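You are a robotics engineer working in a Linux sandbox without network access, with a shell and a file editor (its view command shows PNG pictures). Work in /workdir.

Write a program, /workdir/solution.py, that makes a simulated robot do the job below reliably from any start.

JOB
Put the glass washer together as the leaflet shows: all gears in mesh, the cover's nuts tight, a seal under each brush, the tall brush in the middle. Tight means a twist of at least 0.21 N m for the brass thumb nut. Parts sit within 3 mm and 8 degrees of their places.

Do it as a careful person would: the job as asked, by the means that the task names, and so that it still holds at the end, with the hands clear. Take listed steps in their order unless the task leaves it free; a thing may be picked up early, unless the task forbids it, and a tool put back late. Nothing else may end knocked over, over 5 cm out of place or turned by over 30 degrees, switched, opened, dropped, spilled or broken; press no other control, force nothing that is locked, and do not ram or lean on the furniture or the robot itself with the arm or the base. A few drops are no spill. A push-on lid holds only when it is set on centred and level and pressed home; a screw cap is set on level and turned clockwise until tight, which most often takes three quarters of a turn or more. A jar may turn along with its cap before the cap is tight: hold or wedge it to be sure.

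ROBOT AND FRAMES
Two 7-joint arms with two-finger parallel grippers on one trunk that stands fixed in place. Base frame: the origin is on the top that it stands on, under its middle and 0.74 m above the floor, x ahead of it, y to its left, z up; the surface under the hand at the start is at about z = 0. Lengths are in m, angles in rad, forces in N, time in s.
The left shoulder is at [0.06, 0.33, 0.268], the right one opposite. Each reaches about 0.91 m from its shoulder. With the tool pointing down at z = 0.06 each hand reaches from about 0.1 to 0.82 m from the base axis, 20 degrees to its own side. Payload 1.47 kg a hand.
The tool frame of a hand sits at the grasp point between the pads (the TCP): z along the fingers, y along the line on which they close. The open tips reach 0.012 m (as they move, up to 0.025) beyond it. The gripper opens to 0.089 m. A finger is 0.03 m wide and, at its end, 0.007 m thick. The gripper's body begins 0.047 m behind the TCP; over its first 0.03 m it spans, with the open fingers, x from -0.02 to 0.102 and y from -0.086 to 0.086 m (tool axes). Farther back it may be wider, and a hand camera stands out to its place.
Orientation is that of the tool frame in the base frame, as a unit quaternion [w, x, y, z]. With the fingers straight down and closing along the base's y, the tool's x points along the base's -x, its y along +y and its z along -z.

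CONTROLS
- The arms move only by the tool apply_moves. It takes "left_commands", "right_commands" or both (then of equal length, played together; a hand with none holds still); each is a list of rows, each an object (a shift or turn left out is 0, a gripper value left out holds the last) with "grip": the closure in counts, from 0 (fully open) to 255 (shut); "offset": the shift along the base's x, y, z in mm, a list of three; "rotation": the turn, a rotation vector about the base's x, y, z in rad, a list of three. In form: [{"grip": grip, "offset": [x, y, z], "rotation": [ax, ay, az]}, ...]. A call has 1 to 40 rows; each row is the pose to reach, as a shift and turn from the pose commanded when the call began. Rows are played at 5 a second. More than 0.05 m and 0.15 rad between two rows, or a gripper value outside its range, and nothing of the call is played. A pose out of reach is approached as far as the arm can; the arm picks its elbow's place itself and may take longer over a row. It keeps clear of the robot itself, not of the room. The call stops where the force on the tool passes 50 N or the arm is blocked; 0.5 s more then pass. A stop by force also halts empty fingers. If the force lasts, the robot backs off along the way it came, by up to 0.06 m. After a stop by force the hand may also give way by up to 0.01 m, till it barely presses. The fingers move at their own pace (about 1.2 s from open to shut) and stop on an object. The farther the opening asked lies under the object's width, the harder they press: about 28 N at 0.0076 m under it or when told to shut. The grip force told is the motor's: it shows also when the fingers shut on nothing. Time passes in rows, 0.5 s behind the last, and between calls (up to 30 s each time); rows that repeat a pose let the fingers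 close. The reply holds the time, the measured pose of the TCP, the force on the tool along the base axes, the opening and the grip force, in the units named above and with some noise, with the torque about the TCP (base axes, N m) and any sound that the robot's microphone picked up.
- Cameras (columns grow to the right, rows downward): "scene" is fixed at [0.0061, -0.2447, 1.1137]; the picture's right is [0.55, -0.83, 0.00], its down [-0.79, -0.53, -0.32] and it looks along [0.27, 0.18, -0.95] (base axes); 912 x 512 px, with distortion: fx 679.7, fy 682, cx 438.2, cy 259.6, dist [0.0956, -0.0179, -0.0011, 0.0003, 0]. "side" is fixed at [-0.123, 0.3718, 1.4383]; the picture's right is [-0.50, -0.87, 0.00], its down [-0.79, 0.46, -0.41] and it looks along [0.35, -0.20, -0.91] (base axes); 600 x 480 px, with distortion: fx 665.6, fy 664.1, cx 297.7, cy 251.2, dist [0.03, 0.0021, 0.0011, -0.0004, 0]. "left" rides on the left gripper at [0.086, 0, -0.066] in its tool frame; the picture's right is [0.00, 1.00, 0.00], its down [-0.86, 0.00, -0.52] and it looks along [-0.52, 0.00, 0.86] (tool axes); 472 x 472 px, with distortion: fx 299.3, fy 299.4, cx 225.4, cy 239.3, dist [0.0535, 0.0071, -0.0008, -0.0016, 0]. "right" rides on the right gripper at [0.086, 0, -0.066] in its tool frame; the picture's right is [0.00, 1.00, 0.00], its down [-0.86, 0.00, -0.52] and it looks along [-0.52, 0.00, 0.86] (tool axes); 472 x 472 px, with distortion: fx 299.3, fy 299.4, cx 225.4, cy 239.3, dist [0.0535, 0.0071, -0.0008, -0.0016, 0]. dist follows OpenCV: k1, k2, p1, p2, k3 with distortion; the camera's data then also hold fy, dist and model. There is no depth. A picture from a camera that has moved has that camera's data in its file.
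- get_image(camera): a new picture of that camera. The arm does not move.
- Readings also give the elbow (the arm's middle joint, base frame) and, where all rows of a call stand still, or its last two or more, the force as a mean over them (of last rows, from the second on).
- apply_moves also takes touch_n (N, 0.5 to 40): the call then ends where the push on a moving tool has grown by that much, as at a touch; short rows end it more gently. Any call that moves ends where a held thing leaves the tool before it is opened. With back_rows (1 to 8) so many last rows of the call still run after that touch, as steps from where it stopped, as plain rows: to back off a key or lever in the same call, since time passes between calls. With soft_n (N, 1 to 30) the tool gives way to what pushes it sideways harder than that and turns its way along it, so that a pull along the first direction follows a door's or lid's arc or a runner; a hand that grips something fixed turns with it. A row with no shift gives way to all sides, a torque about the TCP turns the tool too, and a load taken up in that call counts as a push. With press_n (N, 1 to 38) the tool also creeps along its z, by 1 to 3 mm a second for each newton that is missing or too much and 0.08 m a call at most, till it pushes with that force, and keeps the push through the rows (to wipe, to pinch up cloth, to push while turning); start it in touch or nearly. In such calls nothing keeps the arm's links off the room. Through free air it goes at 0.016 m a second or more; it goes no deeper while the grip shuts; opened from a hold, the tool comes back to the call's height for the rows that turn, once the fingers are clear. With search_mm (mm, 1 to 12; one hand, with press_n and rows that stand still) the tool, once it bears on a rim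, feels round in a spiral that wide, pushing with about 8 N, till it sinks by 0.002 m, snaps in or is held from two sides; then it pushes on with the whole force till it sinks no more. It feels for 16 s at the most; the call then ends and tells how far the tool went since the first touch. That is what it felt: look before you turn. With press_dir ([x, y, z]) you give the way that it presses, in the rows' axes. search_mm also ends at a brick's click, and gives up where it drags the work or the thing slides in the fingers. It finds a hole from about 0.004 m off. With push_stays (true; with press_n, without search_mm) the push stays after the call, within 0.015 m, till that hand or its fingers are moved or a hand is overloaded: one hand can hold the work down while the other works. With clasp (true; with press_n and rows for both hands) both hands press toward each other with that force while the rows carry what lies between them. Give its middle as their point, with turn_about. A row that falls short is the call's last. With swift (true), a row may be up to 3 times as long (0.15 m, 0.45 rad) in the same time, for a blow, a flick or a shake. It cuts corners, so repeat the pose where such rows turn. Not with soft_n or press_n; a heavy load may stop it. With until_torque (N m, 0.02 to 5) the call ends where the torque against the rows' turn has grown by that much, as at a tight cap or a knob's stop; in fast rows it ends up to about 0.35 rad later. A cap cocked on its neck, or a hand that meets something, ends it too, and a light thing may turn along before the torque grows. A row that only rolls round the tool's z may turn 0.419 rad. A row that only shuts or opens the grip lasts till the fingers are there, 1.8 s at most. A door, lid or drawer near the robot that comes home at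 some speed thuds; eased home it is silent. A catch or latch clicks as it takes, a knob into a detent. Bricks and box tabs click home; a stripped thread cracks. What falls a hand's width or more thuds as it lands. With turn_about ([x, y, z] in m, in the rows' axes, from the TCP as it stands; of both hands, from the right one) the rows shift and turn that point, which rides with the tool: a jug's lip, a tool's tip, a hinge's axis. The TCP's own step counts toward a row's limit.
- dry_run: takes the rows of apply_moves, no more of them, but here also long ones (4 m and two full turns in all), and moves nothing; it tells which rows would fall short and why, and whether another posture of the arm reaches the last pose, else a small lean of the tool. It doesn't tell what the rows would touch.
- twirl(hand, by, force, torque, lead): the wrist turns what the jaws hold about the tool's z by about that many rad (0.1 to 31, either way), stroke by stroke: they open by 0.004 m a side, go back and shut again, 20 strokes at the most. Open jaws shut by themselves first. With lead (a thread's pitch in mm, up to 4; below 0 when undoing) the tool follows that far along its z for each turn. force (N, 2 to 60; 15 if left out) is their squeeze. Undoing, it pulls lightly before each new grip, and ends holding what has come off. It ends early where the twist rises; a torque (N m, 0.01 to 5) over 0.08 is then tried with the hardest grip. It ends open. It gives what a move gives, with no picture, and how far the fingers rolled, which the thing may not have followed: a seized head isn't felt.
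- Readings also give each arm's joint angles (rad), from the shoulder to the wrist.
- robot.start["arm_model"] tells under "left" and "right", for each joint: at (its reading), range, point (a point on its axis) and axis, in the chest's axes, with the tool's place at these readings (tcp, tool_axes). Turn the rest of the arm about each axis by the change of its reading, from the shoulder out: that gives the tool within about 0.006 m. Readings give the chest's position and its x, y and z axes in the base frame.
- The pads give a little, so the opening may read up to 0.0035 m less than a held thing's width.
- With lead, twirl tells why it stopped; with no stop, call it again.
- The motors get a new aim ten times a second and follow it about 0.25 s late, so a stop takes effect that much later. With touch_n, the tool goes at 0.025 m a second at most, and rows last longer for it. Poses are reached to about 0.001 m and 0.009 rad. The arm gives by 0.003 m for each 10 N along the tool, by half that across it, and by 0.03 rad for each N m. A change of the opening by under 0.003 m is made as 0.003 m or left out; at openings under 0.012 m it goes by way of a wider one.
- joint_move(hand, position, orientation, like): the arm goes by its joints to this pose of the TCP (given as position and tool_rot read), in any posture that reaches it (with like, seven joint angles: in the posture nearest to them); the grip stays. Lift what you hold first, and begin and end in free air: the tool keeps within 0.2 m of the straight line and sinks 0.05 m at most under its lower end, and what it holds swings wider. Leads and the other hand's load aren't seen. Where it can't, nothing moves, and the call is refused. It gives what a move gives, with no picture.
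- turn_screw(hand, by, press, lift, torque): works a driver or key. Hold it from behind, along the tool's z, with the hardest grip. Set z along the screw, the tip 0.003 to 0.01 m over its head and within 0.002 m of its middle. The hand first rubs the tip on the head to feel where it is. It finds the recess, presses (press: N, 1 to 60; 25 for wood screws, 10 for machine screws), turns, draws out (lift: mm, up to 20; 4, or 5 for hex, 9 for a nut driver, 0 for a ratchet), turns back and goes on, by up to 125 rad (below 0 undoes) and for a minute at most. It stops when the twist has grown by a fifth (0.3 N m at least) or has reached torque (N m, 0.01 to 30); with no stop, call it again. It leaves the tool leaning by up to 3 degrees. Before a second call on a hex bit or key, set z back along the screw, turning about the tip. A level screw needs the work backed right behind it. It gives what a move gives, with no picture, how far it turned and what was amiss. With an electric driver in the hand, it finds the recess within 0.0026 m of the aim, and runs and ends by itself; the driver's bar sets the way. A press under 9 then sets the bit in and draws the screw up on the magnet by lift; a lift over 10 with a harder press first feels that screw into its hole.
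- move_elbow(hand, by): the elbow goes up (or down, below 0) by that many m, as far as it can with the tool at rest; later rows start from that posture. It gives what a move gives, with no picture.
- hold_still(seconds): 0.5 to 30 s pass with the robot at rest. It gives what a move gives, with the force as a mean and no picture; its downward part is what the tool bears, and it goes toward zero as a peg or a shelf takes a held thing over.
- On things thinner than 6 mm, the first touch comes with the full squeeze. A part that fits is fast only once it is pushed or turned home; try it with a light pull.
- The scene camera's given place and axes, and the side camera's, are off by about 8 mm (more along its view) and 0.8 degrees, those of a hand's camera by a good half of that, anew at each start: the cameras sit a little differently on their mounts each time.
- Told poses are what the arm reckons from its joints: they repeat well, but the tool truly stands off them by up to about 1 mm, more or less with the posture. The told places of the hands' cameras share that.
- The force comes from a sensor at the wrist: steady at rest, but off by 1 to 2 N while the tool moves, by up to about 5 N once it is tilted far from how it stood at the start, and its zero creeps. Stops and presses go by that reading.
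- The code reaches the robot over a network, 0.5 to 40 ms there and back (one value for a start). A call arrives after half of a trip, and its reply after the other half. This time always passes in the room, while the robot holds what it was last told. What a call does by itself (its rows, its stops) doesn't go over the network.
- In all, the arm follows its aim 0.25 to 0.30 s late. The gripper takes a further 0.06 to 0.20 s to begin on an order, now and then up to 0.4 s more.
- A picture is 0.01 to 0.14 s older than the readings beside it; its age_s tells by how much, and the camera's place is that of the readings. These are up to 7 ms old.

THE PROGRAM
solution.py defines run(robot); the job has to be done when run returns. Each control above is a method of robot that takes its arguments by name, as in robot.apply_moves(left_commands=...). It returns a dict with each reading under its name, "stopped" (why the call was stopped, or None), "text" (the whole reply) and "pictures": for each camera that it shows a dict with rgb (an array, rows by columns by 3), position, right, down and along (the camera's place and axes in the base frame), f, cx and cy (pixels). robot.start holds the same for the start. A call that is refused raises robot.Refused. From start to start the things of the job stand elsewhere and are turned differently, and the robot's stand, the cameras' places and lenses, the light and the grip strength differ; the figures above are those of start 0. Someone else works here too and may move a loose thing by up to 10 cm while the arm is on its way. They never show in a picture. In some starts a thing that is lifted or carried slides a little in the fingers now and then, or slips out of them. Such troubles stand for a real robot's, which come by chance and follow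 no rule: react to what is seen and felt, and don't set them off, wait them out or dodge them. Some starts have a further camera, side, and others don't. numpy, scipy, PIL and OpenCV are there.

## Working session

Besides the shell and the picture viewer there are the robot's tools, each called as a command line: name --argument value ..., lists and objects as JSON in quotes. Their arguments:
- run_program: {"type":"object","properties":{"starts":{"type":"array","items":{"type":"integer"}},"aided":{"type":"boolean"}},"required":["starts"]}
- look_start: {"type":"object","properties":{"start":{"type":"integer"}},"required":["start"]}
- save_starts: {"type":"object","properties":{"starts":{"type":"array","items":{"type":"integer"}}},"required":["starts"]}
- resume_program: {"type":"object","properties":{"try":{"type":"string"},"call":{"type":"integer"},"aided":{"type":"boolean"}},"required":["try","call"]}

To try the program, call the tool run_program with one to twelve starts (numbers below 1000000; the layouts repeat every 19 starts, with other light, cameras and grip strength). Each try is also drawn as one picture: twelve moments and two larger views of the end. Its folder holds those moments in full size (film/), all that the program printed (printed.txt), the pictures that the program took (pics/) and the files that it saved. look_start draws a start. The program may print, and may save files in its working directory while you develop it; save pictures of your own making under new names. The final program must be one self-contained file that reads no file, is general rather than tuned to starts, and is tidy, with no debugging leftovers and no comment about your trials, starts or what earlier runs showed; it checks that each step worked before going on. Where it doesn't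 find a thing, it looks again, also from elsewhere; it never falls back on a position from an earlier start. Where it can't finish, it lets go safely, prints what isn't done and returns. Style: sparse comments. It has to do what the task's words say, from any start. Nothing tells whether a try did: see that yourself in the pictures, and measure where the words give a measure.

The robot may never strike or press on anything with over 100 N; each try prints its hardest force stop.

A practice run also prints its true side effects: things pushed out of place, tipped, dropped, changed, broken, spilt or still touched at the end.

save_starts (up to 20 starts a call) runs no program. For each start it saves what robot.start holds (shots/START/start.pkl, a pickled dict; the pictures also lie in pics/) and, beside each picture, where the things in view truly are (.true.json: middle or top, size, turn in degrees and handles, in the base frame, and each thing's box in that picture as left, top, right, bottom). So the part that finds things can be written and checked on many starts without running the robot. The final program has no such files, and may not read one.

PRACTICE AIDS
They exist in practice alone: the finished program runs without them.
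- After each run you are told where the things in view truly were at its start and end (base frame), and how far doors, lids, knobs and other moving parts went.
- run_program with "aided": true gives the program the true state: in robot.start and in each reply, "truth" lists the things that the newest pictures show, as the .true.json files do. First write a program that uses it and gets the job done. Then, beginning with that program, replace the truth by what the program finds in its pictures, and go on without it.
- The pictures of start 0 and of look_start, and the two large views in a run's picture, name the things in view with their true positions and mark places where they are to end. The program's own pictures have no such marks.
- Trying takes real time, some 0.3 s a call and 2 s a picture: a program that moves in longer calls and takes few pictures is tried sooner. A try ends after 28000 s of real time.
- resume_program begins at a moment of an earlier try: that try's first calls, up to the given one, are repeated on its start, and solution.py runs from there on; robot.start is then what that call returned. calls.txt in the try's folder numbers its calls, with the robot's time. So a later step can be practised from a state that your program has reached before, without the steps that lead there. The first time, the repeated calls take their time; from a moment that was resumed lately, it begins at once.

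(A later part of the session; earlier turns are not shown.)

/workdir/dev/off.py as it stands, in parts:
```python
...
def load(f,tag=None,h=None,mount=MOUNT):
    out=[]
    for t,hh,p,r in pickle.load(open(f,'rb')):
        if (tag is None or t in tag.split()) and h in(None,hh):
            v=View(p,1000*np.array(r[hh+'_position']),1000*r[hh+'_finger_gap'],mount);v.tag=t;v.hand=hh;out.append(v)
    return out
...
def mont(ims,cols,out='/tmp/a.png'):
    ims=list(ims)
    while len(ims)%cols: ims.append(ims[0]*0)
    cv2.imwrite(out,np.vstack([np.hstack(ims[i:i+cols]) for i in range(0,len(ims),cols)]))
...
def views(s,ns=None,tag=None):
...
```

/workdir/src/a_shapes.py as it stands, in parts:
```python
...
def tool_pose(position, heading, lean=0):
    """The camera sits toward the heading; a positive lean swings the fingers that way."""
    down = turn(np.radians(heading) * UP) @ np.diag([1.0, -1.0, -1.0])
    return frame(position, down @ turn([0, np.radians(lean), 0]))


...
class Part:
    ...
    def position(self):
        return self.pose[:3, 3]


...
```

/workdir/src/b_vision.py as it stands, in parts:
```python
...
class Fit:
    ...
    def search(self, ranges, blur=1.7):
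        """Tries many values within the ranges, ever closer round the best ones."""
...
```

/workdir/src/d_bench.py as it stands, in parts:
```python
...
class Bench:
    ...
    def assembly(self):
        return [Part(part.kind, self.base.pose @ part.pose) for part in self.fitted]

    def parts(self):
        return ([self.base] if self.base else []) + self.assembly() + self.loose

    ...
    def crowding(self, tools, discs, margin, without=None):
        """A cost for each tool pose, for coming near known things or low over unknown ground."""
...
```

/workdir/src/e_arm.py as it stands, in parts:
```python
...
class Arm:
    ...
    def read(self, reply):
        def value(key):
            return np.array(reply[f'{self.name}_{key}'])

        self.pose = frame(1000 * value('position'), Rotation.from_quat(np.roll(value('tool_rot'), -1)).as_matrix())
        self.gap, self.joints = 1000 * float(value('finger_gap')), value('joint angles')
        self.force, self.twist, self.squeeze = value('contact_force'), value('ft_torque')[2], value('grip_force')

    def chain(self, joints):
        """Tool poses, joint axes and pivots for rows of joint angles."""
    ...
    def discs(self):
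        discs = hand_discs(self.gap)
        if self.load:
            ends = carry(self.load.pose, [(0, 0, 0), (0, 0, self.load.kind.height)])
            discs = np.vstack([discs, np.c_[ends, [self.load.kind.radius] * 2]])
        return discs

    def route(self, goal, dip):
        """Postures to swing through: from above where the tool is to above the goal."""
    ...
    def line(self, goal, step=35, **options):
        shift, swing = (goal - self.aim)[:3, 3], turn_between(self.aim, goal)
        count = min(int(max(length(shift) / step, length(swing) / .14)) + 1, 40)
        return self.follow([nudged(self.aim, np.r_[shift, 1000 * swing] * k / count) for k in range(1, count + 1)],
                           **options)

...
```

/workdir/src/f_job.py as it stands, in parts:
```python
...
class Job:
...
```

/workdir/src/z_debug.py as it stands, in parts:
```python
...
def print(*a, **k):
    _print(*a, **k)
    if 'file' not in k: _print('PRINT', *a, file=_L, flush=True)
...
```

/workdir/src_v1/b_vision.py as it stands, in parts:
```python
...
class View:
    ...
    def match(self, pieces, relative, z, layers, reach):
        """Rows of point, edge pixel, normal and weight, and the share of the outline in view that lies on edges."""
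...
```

```bash
cd /workdir; cat > dev/nuts.py <<'E'
import re,sys,glob
for d in sorted(glob.glob(f'/workdir/runs/{sys.argv[1]}/log.txt')):
    out=''
    for l in open(d):
        m=re.match(r'(\d+) \S+ \S+ \w (\S+) \[(.*?)\] h(\S+)/.*gap (\S+) g (\S+) F .* M (\S+)',l)
        if l.startswith('PRINT') and 'nut' in l: out+=' !'+l[15:35].strip()+'!'
        if not m or 'tighten' not in m[2]: continue
        z=float(m[3].split()[2]);M=float(m[7]);g=float(m[6])
        if m[2].endswith('feel/lower'): out+=f' <{m[1]}:z{z}>'
        if m[2].endswith('roll') and g>5: out+=(' S%.0f@%d:'%(100*M,float(m[4])) if 'the torque' in l else ' %.0f'%(100*M))
    print(d.split('/')[-2],out[:int(sys.argv[2]) if len(sys.argv)>2 else 700])
E
python dev/nuts.py '012*' 900
```

```text
012_start38  <199:z120.2> 2 2 3 3 1 2 2 3 S15@159: 29 <244:z114.5> <266:z120.4> 3 2 0 2 2 2 2 1 S2@116: 27 16 34 <313:z114.3>
012_start39  <199:z120.3> 1 1 2 3 1 1 -2 -1 S-8@104: 10 15 13 11 9 5 2 -1 1 -2 -6 4 13 21 20 S-9@-167: 18 7 14 15 13 10 7 3 4 1 -1 -10 -3 15 26 S-10@-167: 19 18 19 18 16 13 12 9 7 3 1 -2 -3 -6 18 S-6@-167: 23 24 19 16 17 14 12 7 7 4 1 -3 -6 -9 9 S-6@-167: 24 8 15 15 18 13 11 11 7 4 1 1 -4 -4 -5 S-5@-166: 24 21 23 17 16 13 11 12 8 5 4 1 0 -5 -8 S-6@-167: 26 21 19 19 18 4 11 12 11 5 5 1 0 -4 -5 S-6@-167: 27 27 19 22 21 14 16 14 12 8 4 3 3 0 -4 S-5@-167: 29 <404:z114.4> <426:z120.3> 2 1 -1 1 2 2 0 1 S-12@94: 12 16 21 27 27 29 <476:z114.2>
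012_start41  <219:z120.6> 2 1 3 2 2 4 0 2 S-14@99: 13 25 13 31 <267:z114.4> <291:z120.5> 4 3 S0@-44: 3 3 4 4 3 3 4 4 3 3 3 4 4 3 3 4 3 2 3 3 S6@87: 31 <352:z114.5>
012_start42  <206:z119.9> <222:z114.1> !the fingers missed t! <236:z114.4> !the fingers missed t! <250:z114.3> !the fingers missed t! <264:z107.6> !the nut is not on it! !the nut does not go! !nut, nut, seal, sea!
012_start43 
012_start44  <286:z120.3> 4 1 2 1 2 2 4 3 S4@108: 23 17 29 26 21 21 20 16 13 10 10 8 6 4 3 S2@-173: 19 17 17 15 13 11 8 6 1 1 -3 -2 -6 -5 14 S-4@-173: 21 19 17 15 13 9 8 7 3 1 0 -1 -8 -7 13 S-2@-172: 19 20 20 16 14 12 10 8 3 3 1 -2 -4 -5 4 S-3@-173: 20 18 16 14 14 10 8 4 4 2 0 -1 -5 -7 8 S-2@-173: 17 19 17 7 11 9 7 5 3 -2 2 -2 -3 -7 -4 S-4@-174: 20 18 18 14 11 8 7 6 5 2 0 -4 -6 -5 14 S3@-173: 20 19 18 17 15 12 9 8 5 0 1 -1 -4 -6 2 S-1@-172: 22 20 19 17 16 14 12 10 5 5 2 0 -2 -5 -7 S0@-173: 19 19 19 18 13 10 9 8 6 2 2 -1 -3 -8 -4 S1@-173: 22 21 19 19 17 11 12 6 8 5 1 -1 -1 -6 -5 S2@-173: 26 18 17 19 17 13 13 10 7 5 3 -1 0 -7 -6 S4@-173: 23 21 18 19 16 13 11 7 9 5 3 0 -5 -8 -6 S0@-174: 22 20 20 18 14 13 11 9 6 5 2 0 -1 -5 -8 S1@-172: 23 23 18 20 17 13 14 10 9 7 4 2 -1 -4 -6 S-1@-174: 17 20 18 16 15 14 11 10 7 4 -4 0 -4 -9 -8 S1@-173: 24 20 19 18 18 15 14 12 9 6 3 2 0 -3 -10 <666:z114.3> !the nut does 
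012_start45  <219:z120.4> 0 -1 0 2 1 -3 -2 0 S-16@133: 4 21 21 13 31 <268:z114.3> <292:z120.2> 0 -1 -1 -2 -2 -2 -1 -3 1 1 -3 -4 1 -4 1 -3 S-10@140: 14 9 12 14 28 <373:z114.2>
012_start47  <217:z120.2> -1 3 -3 3 4 3 4 4 S20@-159: 22 21 30 <264:z114.4> <286:z120.1> 2 2 0 0 2 1 -1 0 S-10@109: 15 18 4 13 14 29 <336:z114.3>
012_start49  <225:z120.8> 1 1 2 2 2 0 1 1 S2@-179: 24 33 <272:z114.5> <296:z120.5> 2 2 3 S-2@45: 3 2 2 3 3 4 4 3 4 4 4 5 5 5 5 4 4 3 2 3 3 S5@13: 6 15 -3 15 25 15 32 <373:z114.6> !the nut does not get! <383:z114.7> S-8@158: 20 14 12 11 9 3 4 -2 -5 -5 -7 13 30 <408:z114.7> !the nut does not get! <418:z114.6> S-4@158: 18 17 18 14 12 10 7 2 -2 -9 -3 5 30 <443:z114.3>
012_start52  <222:z121.2> !the fingers missed t! <241:z120.0> !the fingers missed t! <259:z107.9> !the nut is not on it! <288:z120.8> 2 3 2 2 3 2 2 7 S2@-172: 25 24 29 <335:z114.6> !the nut does not get! !nut, nut, seal, sea!
012_start53 
012_start54  <206:z120.2> -2 -1 1 -1 3 -2 -2 2 S-11@81: 24 20 30 <253:z114.2> <275:z120.3> 0 1 2 0 1 1 -2 0 S-12@83: 15 8 11 28 14 32 <325:z114.5>
```

```bash
cd /workdir; grep -ho "{'[a-z ]*[^}]*}" runs/012_*/log.txt | cut -c1-110 | sed -E 's/[0-9.]+/N/g' | sort | uniq -c | sort -rn | head; for s in 38 39 41 42 44 45 47 49 52 54; do grep -m2 "take/grip" runs/012_start$s/log.txt | tail -1 | grep -o " g [0-9.]*" | tr '\n' ' '; done; cat > /tmp/t2.py <<'E'
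exec(open('/workdir/dev/off.py').read())
class R: start=pickle.load(open('/workdir/shots/9/start.pkl','rb'))
j=Job(R);a=j.arms[1];V=views(47,[279])[279];b=j.bench;b.base=V.parts[0];b.fitted=V.fitted;b.loose=V.parts[1+len(b.fitted):];b.trays=V.trays
a.joints=np.array([1.18,.22,.18,2.06,-.05,.87,-.32]);a.pose=a.aim=a.chain(a.joints[None])[0][0];a.gap=18.3
st,h=a.route(tool_pose((396.8,-232.8,70),5),38);print(h,st)
T=a.chain(np.linspace(*st,22))[0];print(np.c_[T[:7,:3,3],b.crowding(T,a.discs(),14)[:7]],T[-1,:3,3]);print([(p.kind.name,p.position.round()) for p in b.assembly()])
E
python /tmp/t2.py
```

```text
    356 {'hardest press of base, trunk or arm so far': 'N N', 'stops so far': N}
    173 {'stops so far': 'N, the hardest at N N'}
     13 {'the right tool went since the first touch': [-N, -N, -N]}
      7 {'the right wrist leant on something, up to N N': '', 'hardest press of base, trunk or arm so far': 'N N', '
      5 {'the right forearm leant on something, up to N N': '', 'hardest press of base, trunk or arm so far': 'N N',
      4 {'the right tool went since the first touch': [-N, N, -N], 'hardest press of base, trunk or arm
      3 {'the right tool went since the first touch': [-N, N, -N]}
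      2 {'the right tool went since the first touch': [N, -N, -N]}
      2 {'the right tool went since the first touch': [-N, -N, -N], 'hardest press of base, trunk or arm
      2 {'the left tool went since the first touch': [-N, -N, -N]}
 g 24.2  g 23.1  g 27.8  g 26.1  g 22.4  g 28.0  g 28.0  g 27.7  g 27.8  g 27.7 5.130964933843296 [[ 1.18  0.17  0.18  2.01 -0.04  0.97 -0.33]
 [ 0.28 -0.33  0.    2.55  0.    0.92  0.19]]
[[168.3  158.29 170.     0.  ]
 [191.38 145.46 171.38   0.  ]
 [213.44 131.51 172.66   0.1 ]
 [234.44 116.52 173.81   0.01]
 [254.3  100.57 174.84   0.  ]
 [272.98  83.74 175.75   0.  ]
 [290.45  66.11 176.52   0.  ]] [ 396.8 -232.8  170. ]
[('pinion', array([183., 118.,  50.])), ('gear', array([231., 115.,  50.])), ('gear', array([274., 154.,  50.])), ('gear', array([313., 111.,  50.])), ('gear', array([317., 193.,  50.])), ('gear', array([236., 197.,  50.])), ('cover', array([274., 154.,  68.])), ('nut', array([377., 149.,  73.]))]
```

```bash
cd /workdir; grep -B3 "blocked" runs/012_start52/log.txt | grep -v PRINT | sed -E 's/ gap.*M -?[0-9.]+//' | cut -c1-200; echo; grep -m1 -B28 "gear does not go on" runs/012_start44/log.txt | grep -v ROUTE| sed -E 's/ q \[.*\] st [0-9]+//; s/fit\/put_on\///; s/ +/ /g' | cut -c1-125; grep -m1 -B3 -A7 "pinion is not" runs/012_start41/log.txt | grep -E "MEAS|STOCK" | cut -c1-330
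```

```text
228 342.7 (758) r recover/let_go/grip [293.5 257.6 112.4] h-144.7/-0.4 q [ 0.88  0.7   0.42  1.45 -0.3   1.05 -2.39] st 0  
229 344.4 (760) r recover/let_go/rise [295.4 254.7 210.4] h-145.2/0.0 q [ 0.88  0.62  0.46  1.28 -0.27  1.3  -2.42] st 0  
  ROUTE hazard 6.0 stops 2 [-0.   -0.48 -0.    2.49  0.    1.13 -0.  ]
230 346.6 (763) r recover/survey/overview/use/park/travel [428.4  65.2 239.3] h147.4/-4.7 q [ 0.6   0.26  0.29  1.69 -0.17  1.23 -1.63] st 0 stopped (right hand): the arm was blocked; the commanded po
231 348.3 (765) r recover/let_go/rise [419.3  64.3 229.7] h147.5/-4.5 q [ 0.6   0.25  0.29  1.74 -0.17  1.21 -1.62] st 0 stopped in row 1 (right hand): the arm was blocked (forearm on something outsid
--
337 549.0 (1578) r recover/let_go/rise [298.4 253.9 210. ] h-178.3/0.2 q [ 0.8   0.65  0.58  1.28 -0.35  1.31 -1.8 ] st 0  {'hardest press of base, trunk or arm so far': '55 N', 'stops so far': 2}
  ROUTE hazard 6.0 stops 2 [-0.   -0.48 -0.    2.49  0.    1.13 -0.  ]
338 551.7 (1582) r recover/survey/overview/use/park/travel [425.9  50.1 225.1] h121.7/-7.1 q [ 0.52  0.24  0.37  1.76 -0.22  1.21 -1.16] st 0 stopped (right hand): the arm was blocked; the commanded p

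174 249.7 (482) r insert/lower [252.7 110. 142.5] h55.4/-0.0 gap 14.1 g 22.4 F [-0.9 -1.3 0.1] M 0.010 stopped in row 4 (righ
175 251.2 (486) r insert/rise [252.5 110.2 185.1] h55.4/-0.1 gap 14.1 g 23.3 F [-0.5 -0.7 -0.5] M 0.010 
176 252.2 (488) r insert [252.5 110.3 185.3] h55.4/-0.1 gap 14.1 g 22.8 F [-0.7 -0.5 -0.4] M 0.020 
 HELD 177 gear [-0.42 -0.04 -3.31] [ 0. -7. -12.] share 0.67
 HELD 177 gear [-2.74 -0.01 -0.45] [ 0. -54. -13.] share 0.91
 MEASURE 177 base slack 5 [291.68 154.6 0. ] moved [ 0.3 -0.24] 0.01 share 0.93
178 253.3 (490) r insert/settle [251.9 110.6 162.8] h61.3/2.9 gap 14.1 g 23.2 F [-0.8 -0.2 0. ] M 0.010 
179 255.2 (497) r insert/lower [252.3 112. 154.7] h61.2/3.1 gap 14.1 g 22.9 F [-0.3 0. 0.6] M 0.020 stopped in row 7 (right h
180 259.5 (522) r insert/feel_for_hole [251. 109.5 140.8] h61.5/3.0 gap 14.1 g 23.1 F [ 0.4 -0.6 0.6] M 0.010 stopped in row 
181 260.8 (530) r insert/lower [251.1 109.5 140.8] h61.4/2.9 gap 14.1 g 23.4 F [ 0. -0.7 0.9] M 0.020 stopped in row 4 (right
182 261.5 (534) r insert [250.8 109. 141. ] h68.7/3.0 gap 14.1 g 22.5 F [-0.4 0. -3.8] M 0.020 
183 262.9 (542) r insert/lower [251.2 109.1 141.1] h68.7/3.0 gap 14.1 g 23.3 F [-1.2 -1.5 0.3] M 0.010 stopped in row 4 (righ
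184 263.8 (548) r insert [251.5 109.4 142.9] h54.4/3.1 gap 14.1 g 22.9 F [-0.4 -0.5 -0.2] M 0.010 
185 265.1 (554) r insert/lower [251.4 109.3 142.3] h54.5/3.1 gap 14.1 g 22.8 F [-0.6 -1. -0.3] M 0.020 stopped in row 4 (righ
186 266.6 (559) r insert/rise [251.2 109.3 185.4] h54.6/3.1 gap 13.7 g 23.1 F [-0.4 0. 0.1] M 0.000 
187 267.6 (560) r insert [251.2 109.3 185.3] h54.6/3.0 gap 13.7 g 22.6 F [-0.6 0.2 -0.4] M 0.000 
 HELD 188 gear [-0.36 -0.03 -3.56] [ 1. -6. -10.] share 0.65
 HELD 188 gear [-2.85 -0.04 -0.55] [ 1. -55. -10.] share 0.93
 MEASURE 188 base slack 5 [291.39 154.61 0. ] moved [-0.3 0. ] -0.02 share 0.92
189 268.7 (563) r insert/settle [250.7 110.3 162.1] h60.9/6.2 gap 13.7 g 22.6 F [-0.8 -0.4 -0.1] M 0.010 
190 270.6 (570) r insert/lower [251.5 111.2 154.4] h60.8/6.2 gap 13.7 g 23.0 F [-0.5 -0.2 0.3] M 0.010 stopped in row 7 (righ
191 274.9 (593) r insert/feel_for_hole [251.1 107. 137.7] h61.0/6.3 gap 13.7 g 23.2 F [ 0.2 -0.1 -1.4] M 0.010 stopped in row
192 276.1 (600) r insert/lower [251.1 107. 137.5] h61.0/6.1 gap 13.7 g 23.0 F [-0.5 -0.9 0.2] M 0.020 stopped in row 4 (right
193 276.9 (604) r insert [251.1 106.9 139.4] h68.1/6.2 gap 13.7 g 22.9 F [-0.4 0.1 -0.5] M 0.000 
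194 278.3 (611) r insert/lower [250.9 106.9 136.6] h68.1/6.3 gap 13.7 g 23.0 F [-0.6 -0.3 0.2] M 0.000 stopped in row 4 (righ
195 279.2 (616) r insert [250.7 107. 138.5] h54.0/6.3 gap 13.7 g 22.6 F [ 0. 0.1 -0.3] M 0.000 
196 280.5 (623) r insert/lower [250.8 107. 137.3] h54.0/6.2 gap 13.7 g 23.6 F [-0.5 -0.4 0.3] M 0.010 stopped in row 4 (right
197 282.1 (628) r insert/rise [251.2 107.1 185. ] h54.0/6.2 gap 13.7 g 23.1 F [-1.1 -0.2 -0.6] M 0.000 
PRINT Setback: the gear does not go on
  MEASURE 55 pinion slack 6 [ 384.26 -272.57    5.  ] moved [-4.98 -2.79] 13.21 share 0.14
  STOCK None sh(237,337,5) sh(238,428,5) sh(512,-65,5) ge(381,-177,5) ge(374,-84,5) ge(283,-91,5) ge(292,-184,5) ge(253,-382,0) co(398,427,5) nu(524,-193,5) nu(519,-137,5) se(447,-116,5) se(460,-281,5) se(456,-226,5) se(443,-61,5) se(451,-171,5) sh(155,518,0) pi(324,-263,5)
```

```bash
cd /workdir; grep -h "leant on" runs/012_start5[23]/log.txt runs/012_start42/log.txt | sed -E 's/ gap.*M -?[0-9.]+//; s/stopped.*one//; s/.hardest.*//' | cut -c1-220 | sed -n '1,6p;12p'; cat > /tmp/t2.py <<'E'
exec(open('/workdir/dev/off.py').read())
class R: start=pickle.load(open('/workdir/shots/14/start.pkl','rb'))
j=Job(R);a=j.arms[1]
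for q in ([.6,.26,.29,1.69,-.17,1.23,-1.63],[.6,.25,.29,1.74,-.17,1.21,-1.62],[.52,.24,.37,1.76,-.22,1.21,-1.16],[.82,-.81,-.14,2.32,-.12,1.61,-2.21],[.78,-.85,-.11,2.38,-.1,1.59,-2.14]):
    T,ax,pv=a.chain(np.array([q]));f=ax[0,4]*np.sign((pv[0,3]-pv[0,5])@ax[0,4]);print(T[0,:3,3].round(),'elbow',pv[0,3].round(),'p4',pv[0,4].round(),'wrist',pv[0,5].round(),'p6',pv[0,6].round(),'fore',(pv[0,5]+180*f).round())
E
python /tmp/t2.py; ls runs/012_start52/film runs/012_start52/pics | head -30; python - <<'E'
import cv2,glob,numpy as np
d='/workdir/runs/012_start52/'
fs=[d+'pics/000_scene.png']+sorted(glob.glob(d+'film/*'))[-1:]+['/workdir/shots/14/pics/000_scene.png']+glob.glob(d+'pics/000_side.png')+glob.glob('/workdir/runs/010_start33/pics/000_s*.png')
ims=[cv2.resize(cv2.imread(f),(760,480)) for f in fs[:4]];print(fs)
cv2.imwrite('/tmp/a.png',np.vstack([np.hstack(ims[:2]),np.hstack(ims[2:4])]))
E
```

```text
230 346.6 (763) r recover/survey/overview/use/park/travel [428.4  65.2 239.3] h147.4/-4.7 q [ 0.6   0.26  0.29  1.69 -0.17  1.23 -1.63] st 0  {'the right forearm leant on something, up to 56 N': '', 
231 348.3 (765) r recover/let_go/rise [419.3  64.3 229.7] h147.5/-4.5 q [ 0.6   0.25  0.29  1.74 -0.17  1.21 -1.62] st 0  {'the right forearm leant on something, up to 51 N': '', 
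338 551.7 (1582) r recover/survey/overview/use/park/travel [425.9  50.1 225.1] h121.7/-7.1 q [ 0.52  0.24  0.37  1.76 -0.22  1.21 -1.16] st 0  {'the right forearm leant on something, up to 51 N': '', 
339 552.5 (1582) r stand_clear/let_go/rise [425.2  50.  240.4] h121.8/-7.0 q [ 0.52  0.23  0.38  1.74 -0.21  1.24 -1.17] st 0  {'the right forearm leant on something, up to 19 N': '', 
340 555.5 (1586) r stand_clear/park/travel [ 390.5 -329.7  230.4] h-0.1/0.1 q [ 0.02 -0.48 -0.02  2.49 -0.01  1.13  0.01] st 0  {'the right forearm leant on something, up to 38 N': '', 
2 5.0 (6) r park/travel [ 266.4 -198.8  356.2] h167.6/-0.8 q [ 0.82 -0.81 -0.14  2.32 -0.12  1.61 -2.21] st 73  {'the right wrist leant on something, up to 23 N': '', 'stops so far': 1}
8 12.2 (17) r park/travel [ 286.1 -190.6  354.9] h152.5/-4.2 q [ 0.74 -0.8  -0.09  2.35 -0.11  1.51 -1.99] st 61  {'the right wrist leant on something, up to 49 N': '', 
[430.  66. 239.] elbow [ 154. -248.  538.] p4 [372.  23. 487.] wrist [372.  23. 487.] p6 [422.  77. 389.] fore [ 269. -110.  552.]
[422.  59. 225.] elbow [ 152. -249.  539.] p4 [368.  20. 475.] wrist [368.  20. 475.] p6 [416.  73. 374.] fore [ 266. -111.  546.]
[427.  49. 226.] elbow [ 152. -255.  541.] p4 [367.  14. 475.] wrist [367.  14. 475.] p6 [417.  66. 374.] fore [ 267. -117.  547.]
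[ 268. -199.  358.] elbow [ -55. -464.  508.] p4 [ 205. -248.  604.] wrist [ 205. -248.  604.] p6 [ 264. -198.  508.] fore [  69. -366.  594.]
[ 259. -201.  345.] elbow [ -68. -465.  501.] p4 [ 195. -250.  591.] wrist [ 195. -250.  591.] p6 [ 255. -201.  495.] fore [  58. -366.  584.]
runs/012_start52/film:
00_0s.png
01_25s.png
02_52s.png
03_87s.png
04_111s.png
05_141s.png
06_187s.png
07_238s.png
08_302s.png
09_376s.png
10_463s.png
11_556s.png

runs/012_start52/pics:
000_left.json
000_left.png
000_right.json
000_right.png
000_scene.json
000_scene.png
000_side.json
000_side.png
006_left.json
006_left.png
010_left.json
010_left.png
014_right.json
014_right.png
018_right.json
['/workdir/runs/012_start52/pics/000_scene.png', '/workdir/runs/012_start52/film/11_556s.png', '/workdir/shots/14/pics/000_scene.png', '/workdir/runs/012_start52/pics/000_side.png', '/workdir/runs/010_start33/pics/000_scene.png', '/workdir/runs/010_start33/pics/000_side.png']
```

View /tmp/a.png

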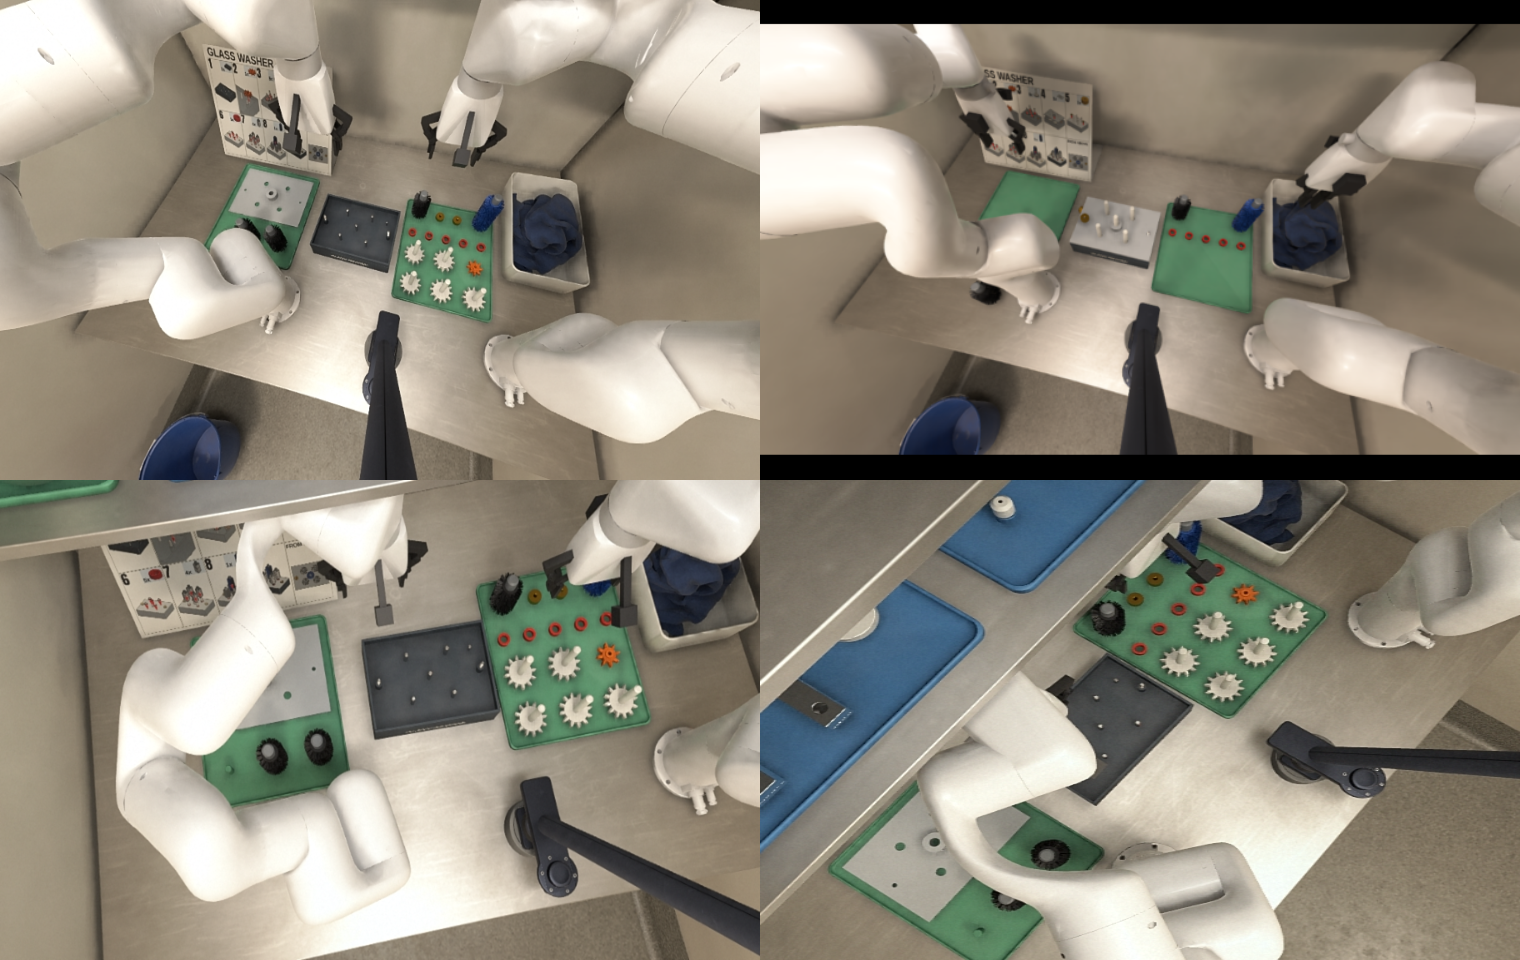

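```bash
cd /workdir; cat > /tmp/t2.py <<'E'
exec(open('/workdir/dev/off.py').read())
# for every high camera: edge strength of lines (x, all y, z) -> x at z=600, with slope
import re
F={}
for f in glob.glob('shots/*/pics/000_s*.png')+glob.glob('runs/*/pics/000_s*.png'):
    s=int(re.findall(r'(\d+)/pics',f)[0]);F[s,f.split('_')[-1]]=f
L={}
for (s,_),f in F.items():
    j=json.load(open(f[:-4]+'.json'));c=np.array(j['position'])*1000
    im=cv2.GaussianBlur(cv2.imread(f,0).astype(np.float32),(0,0),.8);R=np.array([j['right'],j['down'],j['along']])
    xs=np.arange(150,480,1.);ys=np.arange(-450,450,10.);X=np.stack(np.meshgrid(xs,ys,[600.]),-1)[:,:,0]
    p=cv2.projectPoints((X.reshape(-1,3)-c)@R.T,np.zeros(3),np.zeros(3),np.array([[j['f'],0,j['cx']],[0,j.get('fy',j['f']),j['cy']],[0,0,1]]),np.array(j.get('dist',[0]*5),float))[0].reshape(len(ys),len(xs),2).astype(np.float32)
    g=cv2.remap(cv2.imread(f),p,None,cv2.INTER_LINEAR)
    o=cv2.resize(g,(330,60));o=np.vstack([o,np.zeros((14,330,3),np.uint8)])
    for x in range(200,480,50): cv2.line(o,(x-150,50),(x-150,60),(0,0,255) if x==300 else (0,255,255))
    cv2.putText(o,f'L{s%19} dx/dz {(300-c[0])/(600-c[2]):.2f}',(2,71),0,.4,(255,255,255));L.setdefault(s%19,[]).append(o)
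mont([o for l in sorted(L) for o in L[l][:6 if l==14 else 2]],4)
E
python /tmp/t2.py
```

```text
(no output)
```

View /tmp/a.png

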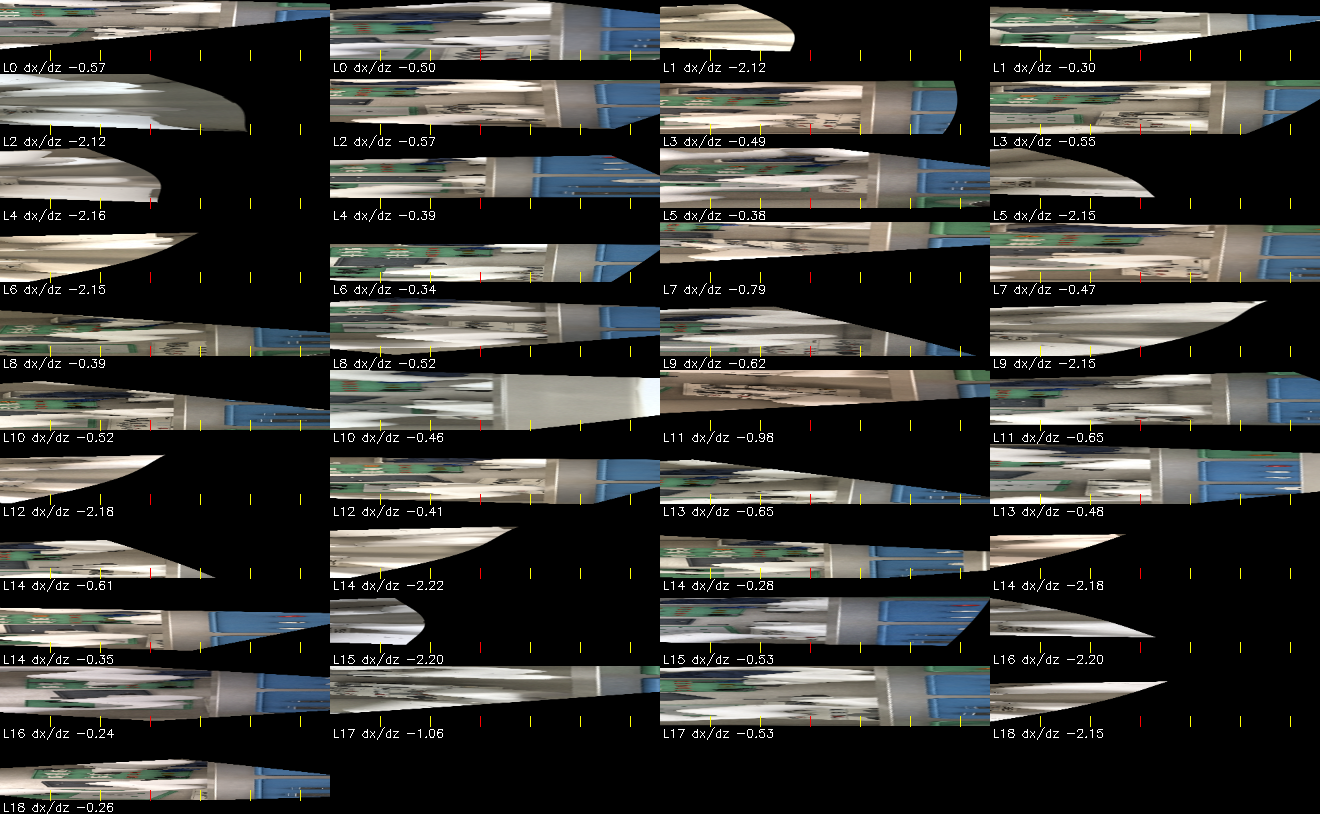

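```bash
cd /workdir
cat > /tmp/t2.py <<'E'
exec(open('/workdir/dev/off.py').read())
import re
SX=[367,360,362,360,303,350,363,360,364,345,320,368,362,315,310,313,358,368,355]
for f in sorted(glob.glob('runs/01[02]_*/log.txt')):
    s=int(re.findall(r'start(\d+)',f)[0])
    class R: start=pickle.load(open(f'/workdir/shots/{s%19}/start.pkl','rb'))
    j=Job(R);o=''
    for a in j.arms:
        rows=[(int(l.split()[0]),np.array(re.search(r' q \[(.*?)\]',l)[1].split(),float)) for l in open(f) if re.match(r'\d+ \S+ \S+ '+a.name[0]+' ',l)]
        rows=[(0,a.joints)]+[r for r in rows if not(s==52 and r[0]>229)]
        if len(rows)<3: continue
        Q=np.vstack([np.linspace(p[1],q[1],8) for p,q in zip(rows,rows[1:])]);N=np.repeat([r[0] for r in rows[1:]],8)
        T,ax,pv=a.chain(Q);fo=ax[:,4]*np.sign(((pv[:,3]-pv[:,5])*ax[:,4]).sum(1,keepdims=True))
        o+=' | '
        for c in [T[:,:3]@(0,0,-235,1)]+[pv[:,5]+d*fo for d in (0,60,120,180,240)]:
            d=np.hypot(np.minimum(c[:,0]-SX[s%19],0),np.minimum(c[:,2]-607,0));o+=' %3.0f@%-3d'%(d.min(),N[d.argmin()])
    print(s,o)
E
python /tmp/t2.py
```

```text
19  |   44@1    64@1   106@1   154@1   202@1   251@1   |   90@112  87@3    82@3    99@3   137@3   183@3  
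20  |   76@1    74@1    94@1   129@1   171@1   216@1   |   48@2    61@2    91@2   108@2   137@2   182@2  
22  |   76@1   106@82   96@82  113@82  103@452 111@445 |   88@2    80@2    70@2    84@2    94@401 100@308
26  |   62@1   107@1   108@48  122@48  150@44  182@44  |   74@3    75@3    77@3    87@3    93@125 104@125
33  |   73@1    65@1    71@1    78@97   65@305  58@305 |   58@3    67@3    85@3    76@263  78@263 100@263
35  |   65@1    76@1    80@1    85@1   101@1   140@1   |   72@3    83@4    79@160  90@160 116@160 134@264
38  |   44@1    64@1   103@1   149@1   200@1   188@167 |   88@2    81@2    79@2    99@2   130@247 144@185
39  |   76@1    74@1    94@1   129@1   171@1   163@167 |   48@2    61@2    97@2   114@78  127@407 136@412
41  |   76@1   112@1   117@377 143@377 179@180 171@185 |   92@61   85@2    74@2    90@2    91@278 100@270
42  |   78@1    66@1    50@1    53@1    86@1   102@265 |   34@2    54@2    69@2    69@125  67@125  73@117
43 
44  |   49@1    87@1   109@1   126@1   157@1   175@254 |  106@3    94@3    78@3    92@669 110@669 131@268
45  |   57@1    87@1   113@47  119@458 137@448 158@419 |   74@2    75@2    77@2    87@2    95@280  98@280
47  |   56@1    92@1    97@455 118@455 158@188 152@185 |   52@2    80@78   70@78   86@78  106@267 108@267
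49  |   98@1    86@1    72@1    92@1   131@1   178@1   |   74@2    70@2    78@2    88@78  107@78  131@83 
52  |   78@1    70@1    76@1    90@1   118@1   148@179 |   58@2    67@2    86@2    76@31   90@31   98@203
53  |   21@2    32@2    52@2    84@2   125@2   168@2  
54  |   65@1    90@1   106@49  112@49  136@49  160@175 |   55@3    91@115  80@115  90@115 116@115 133@124
```

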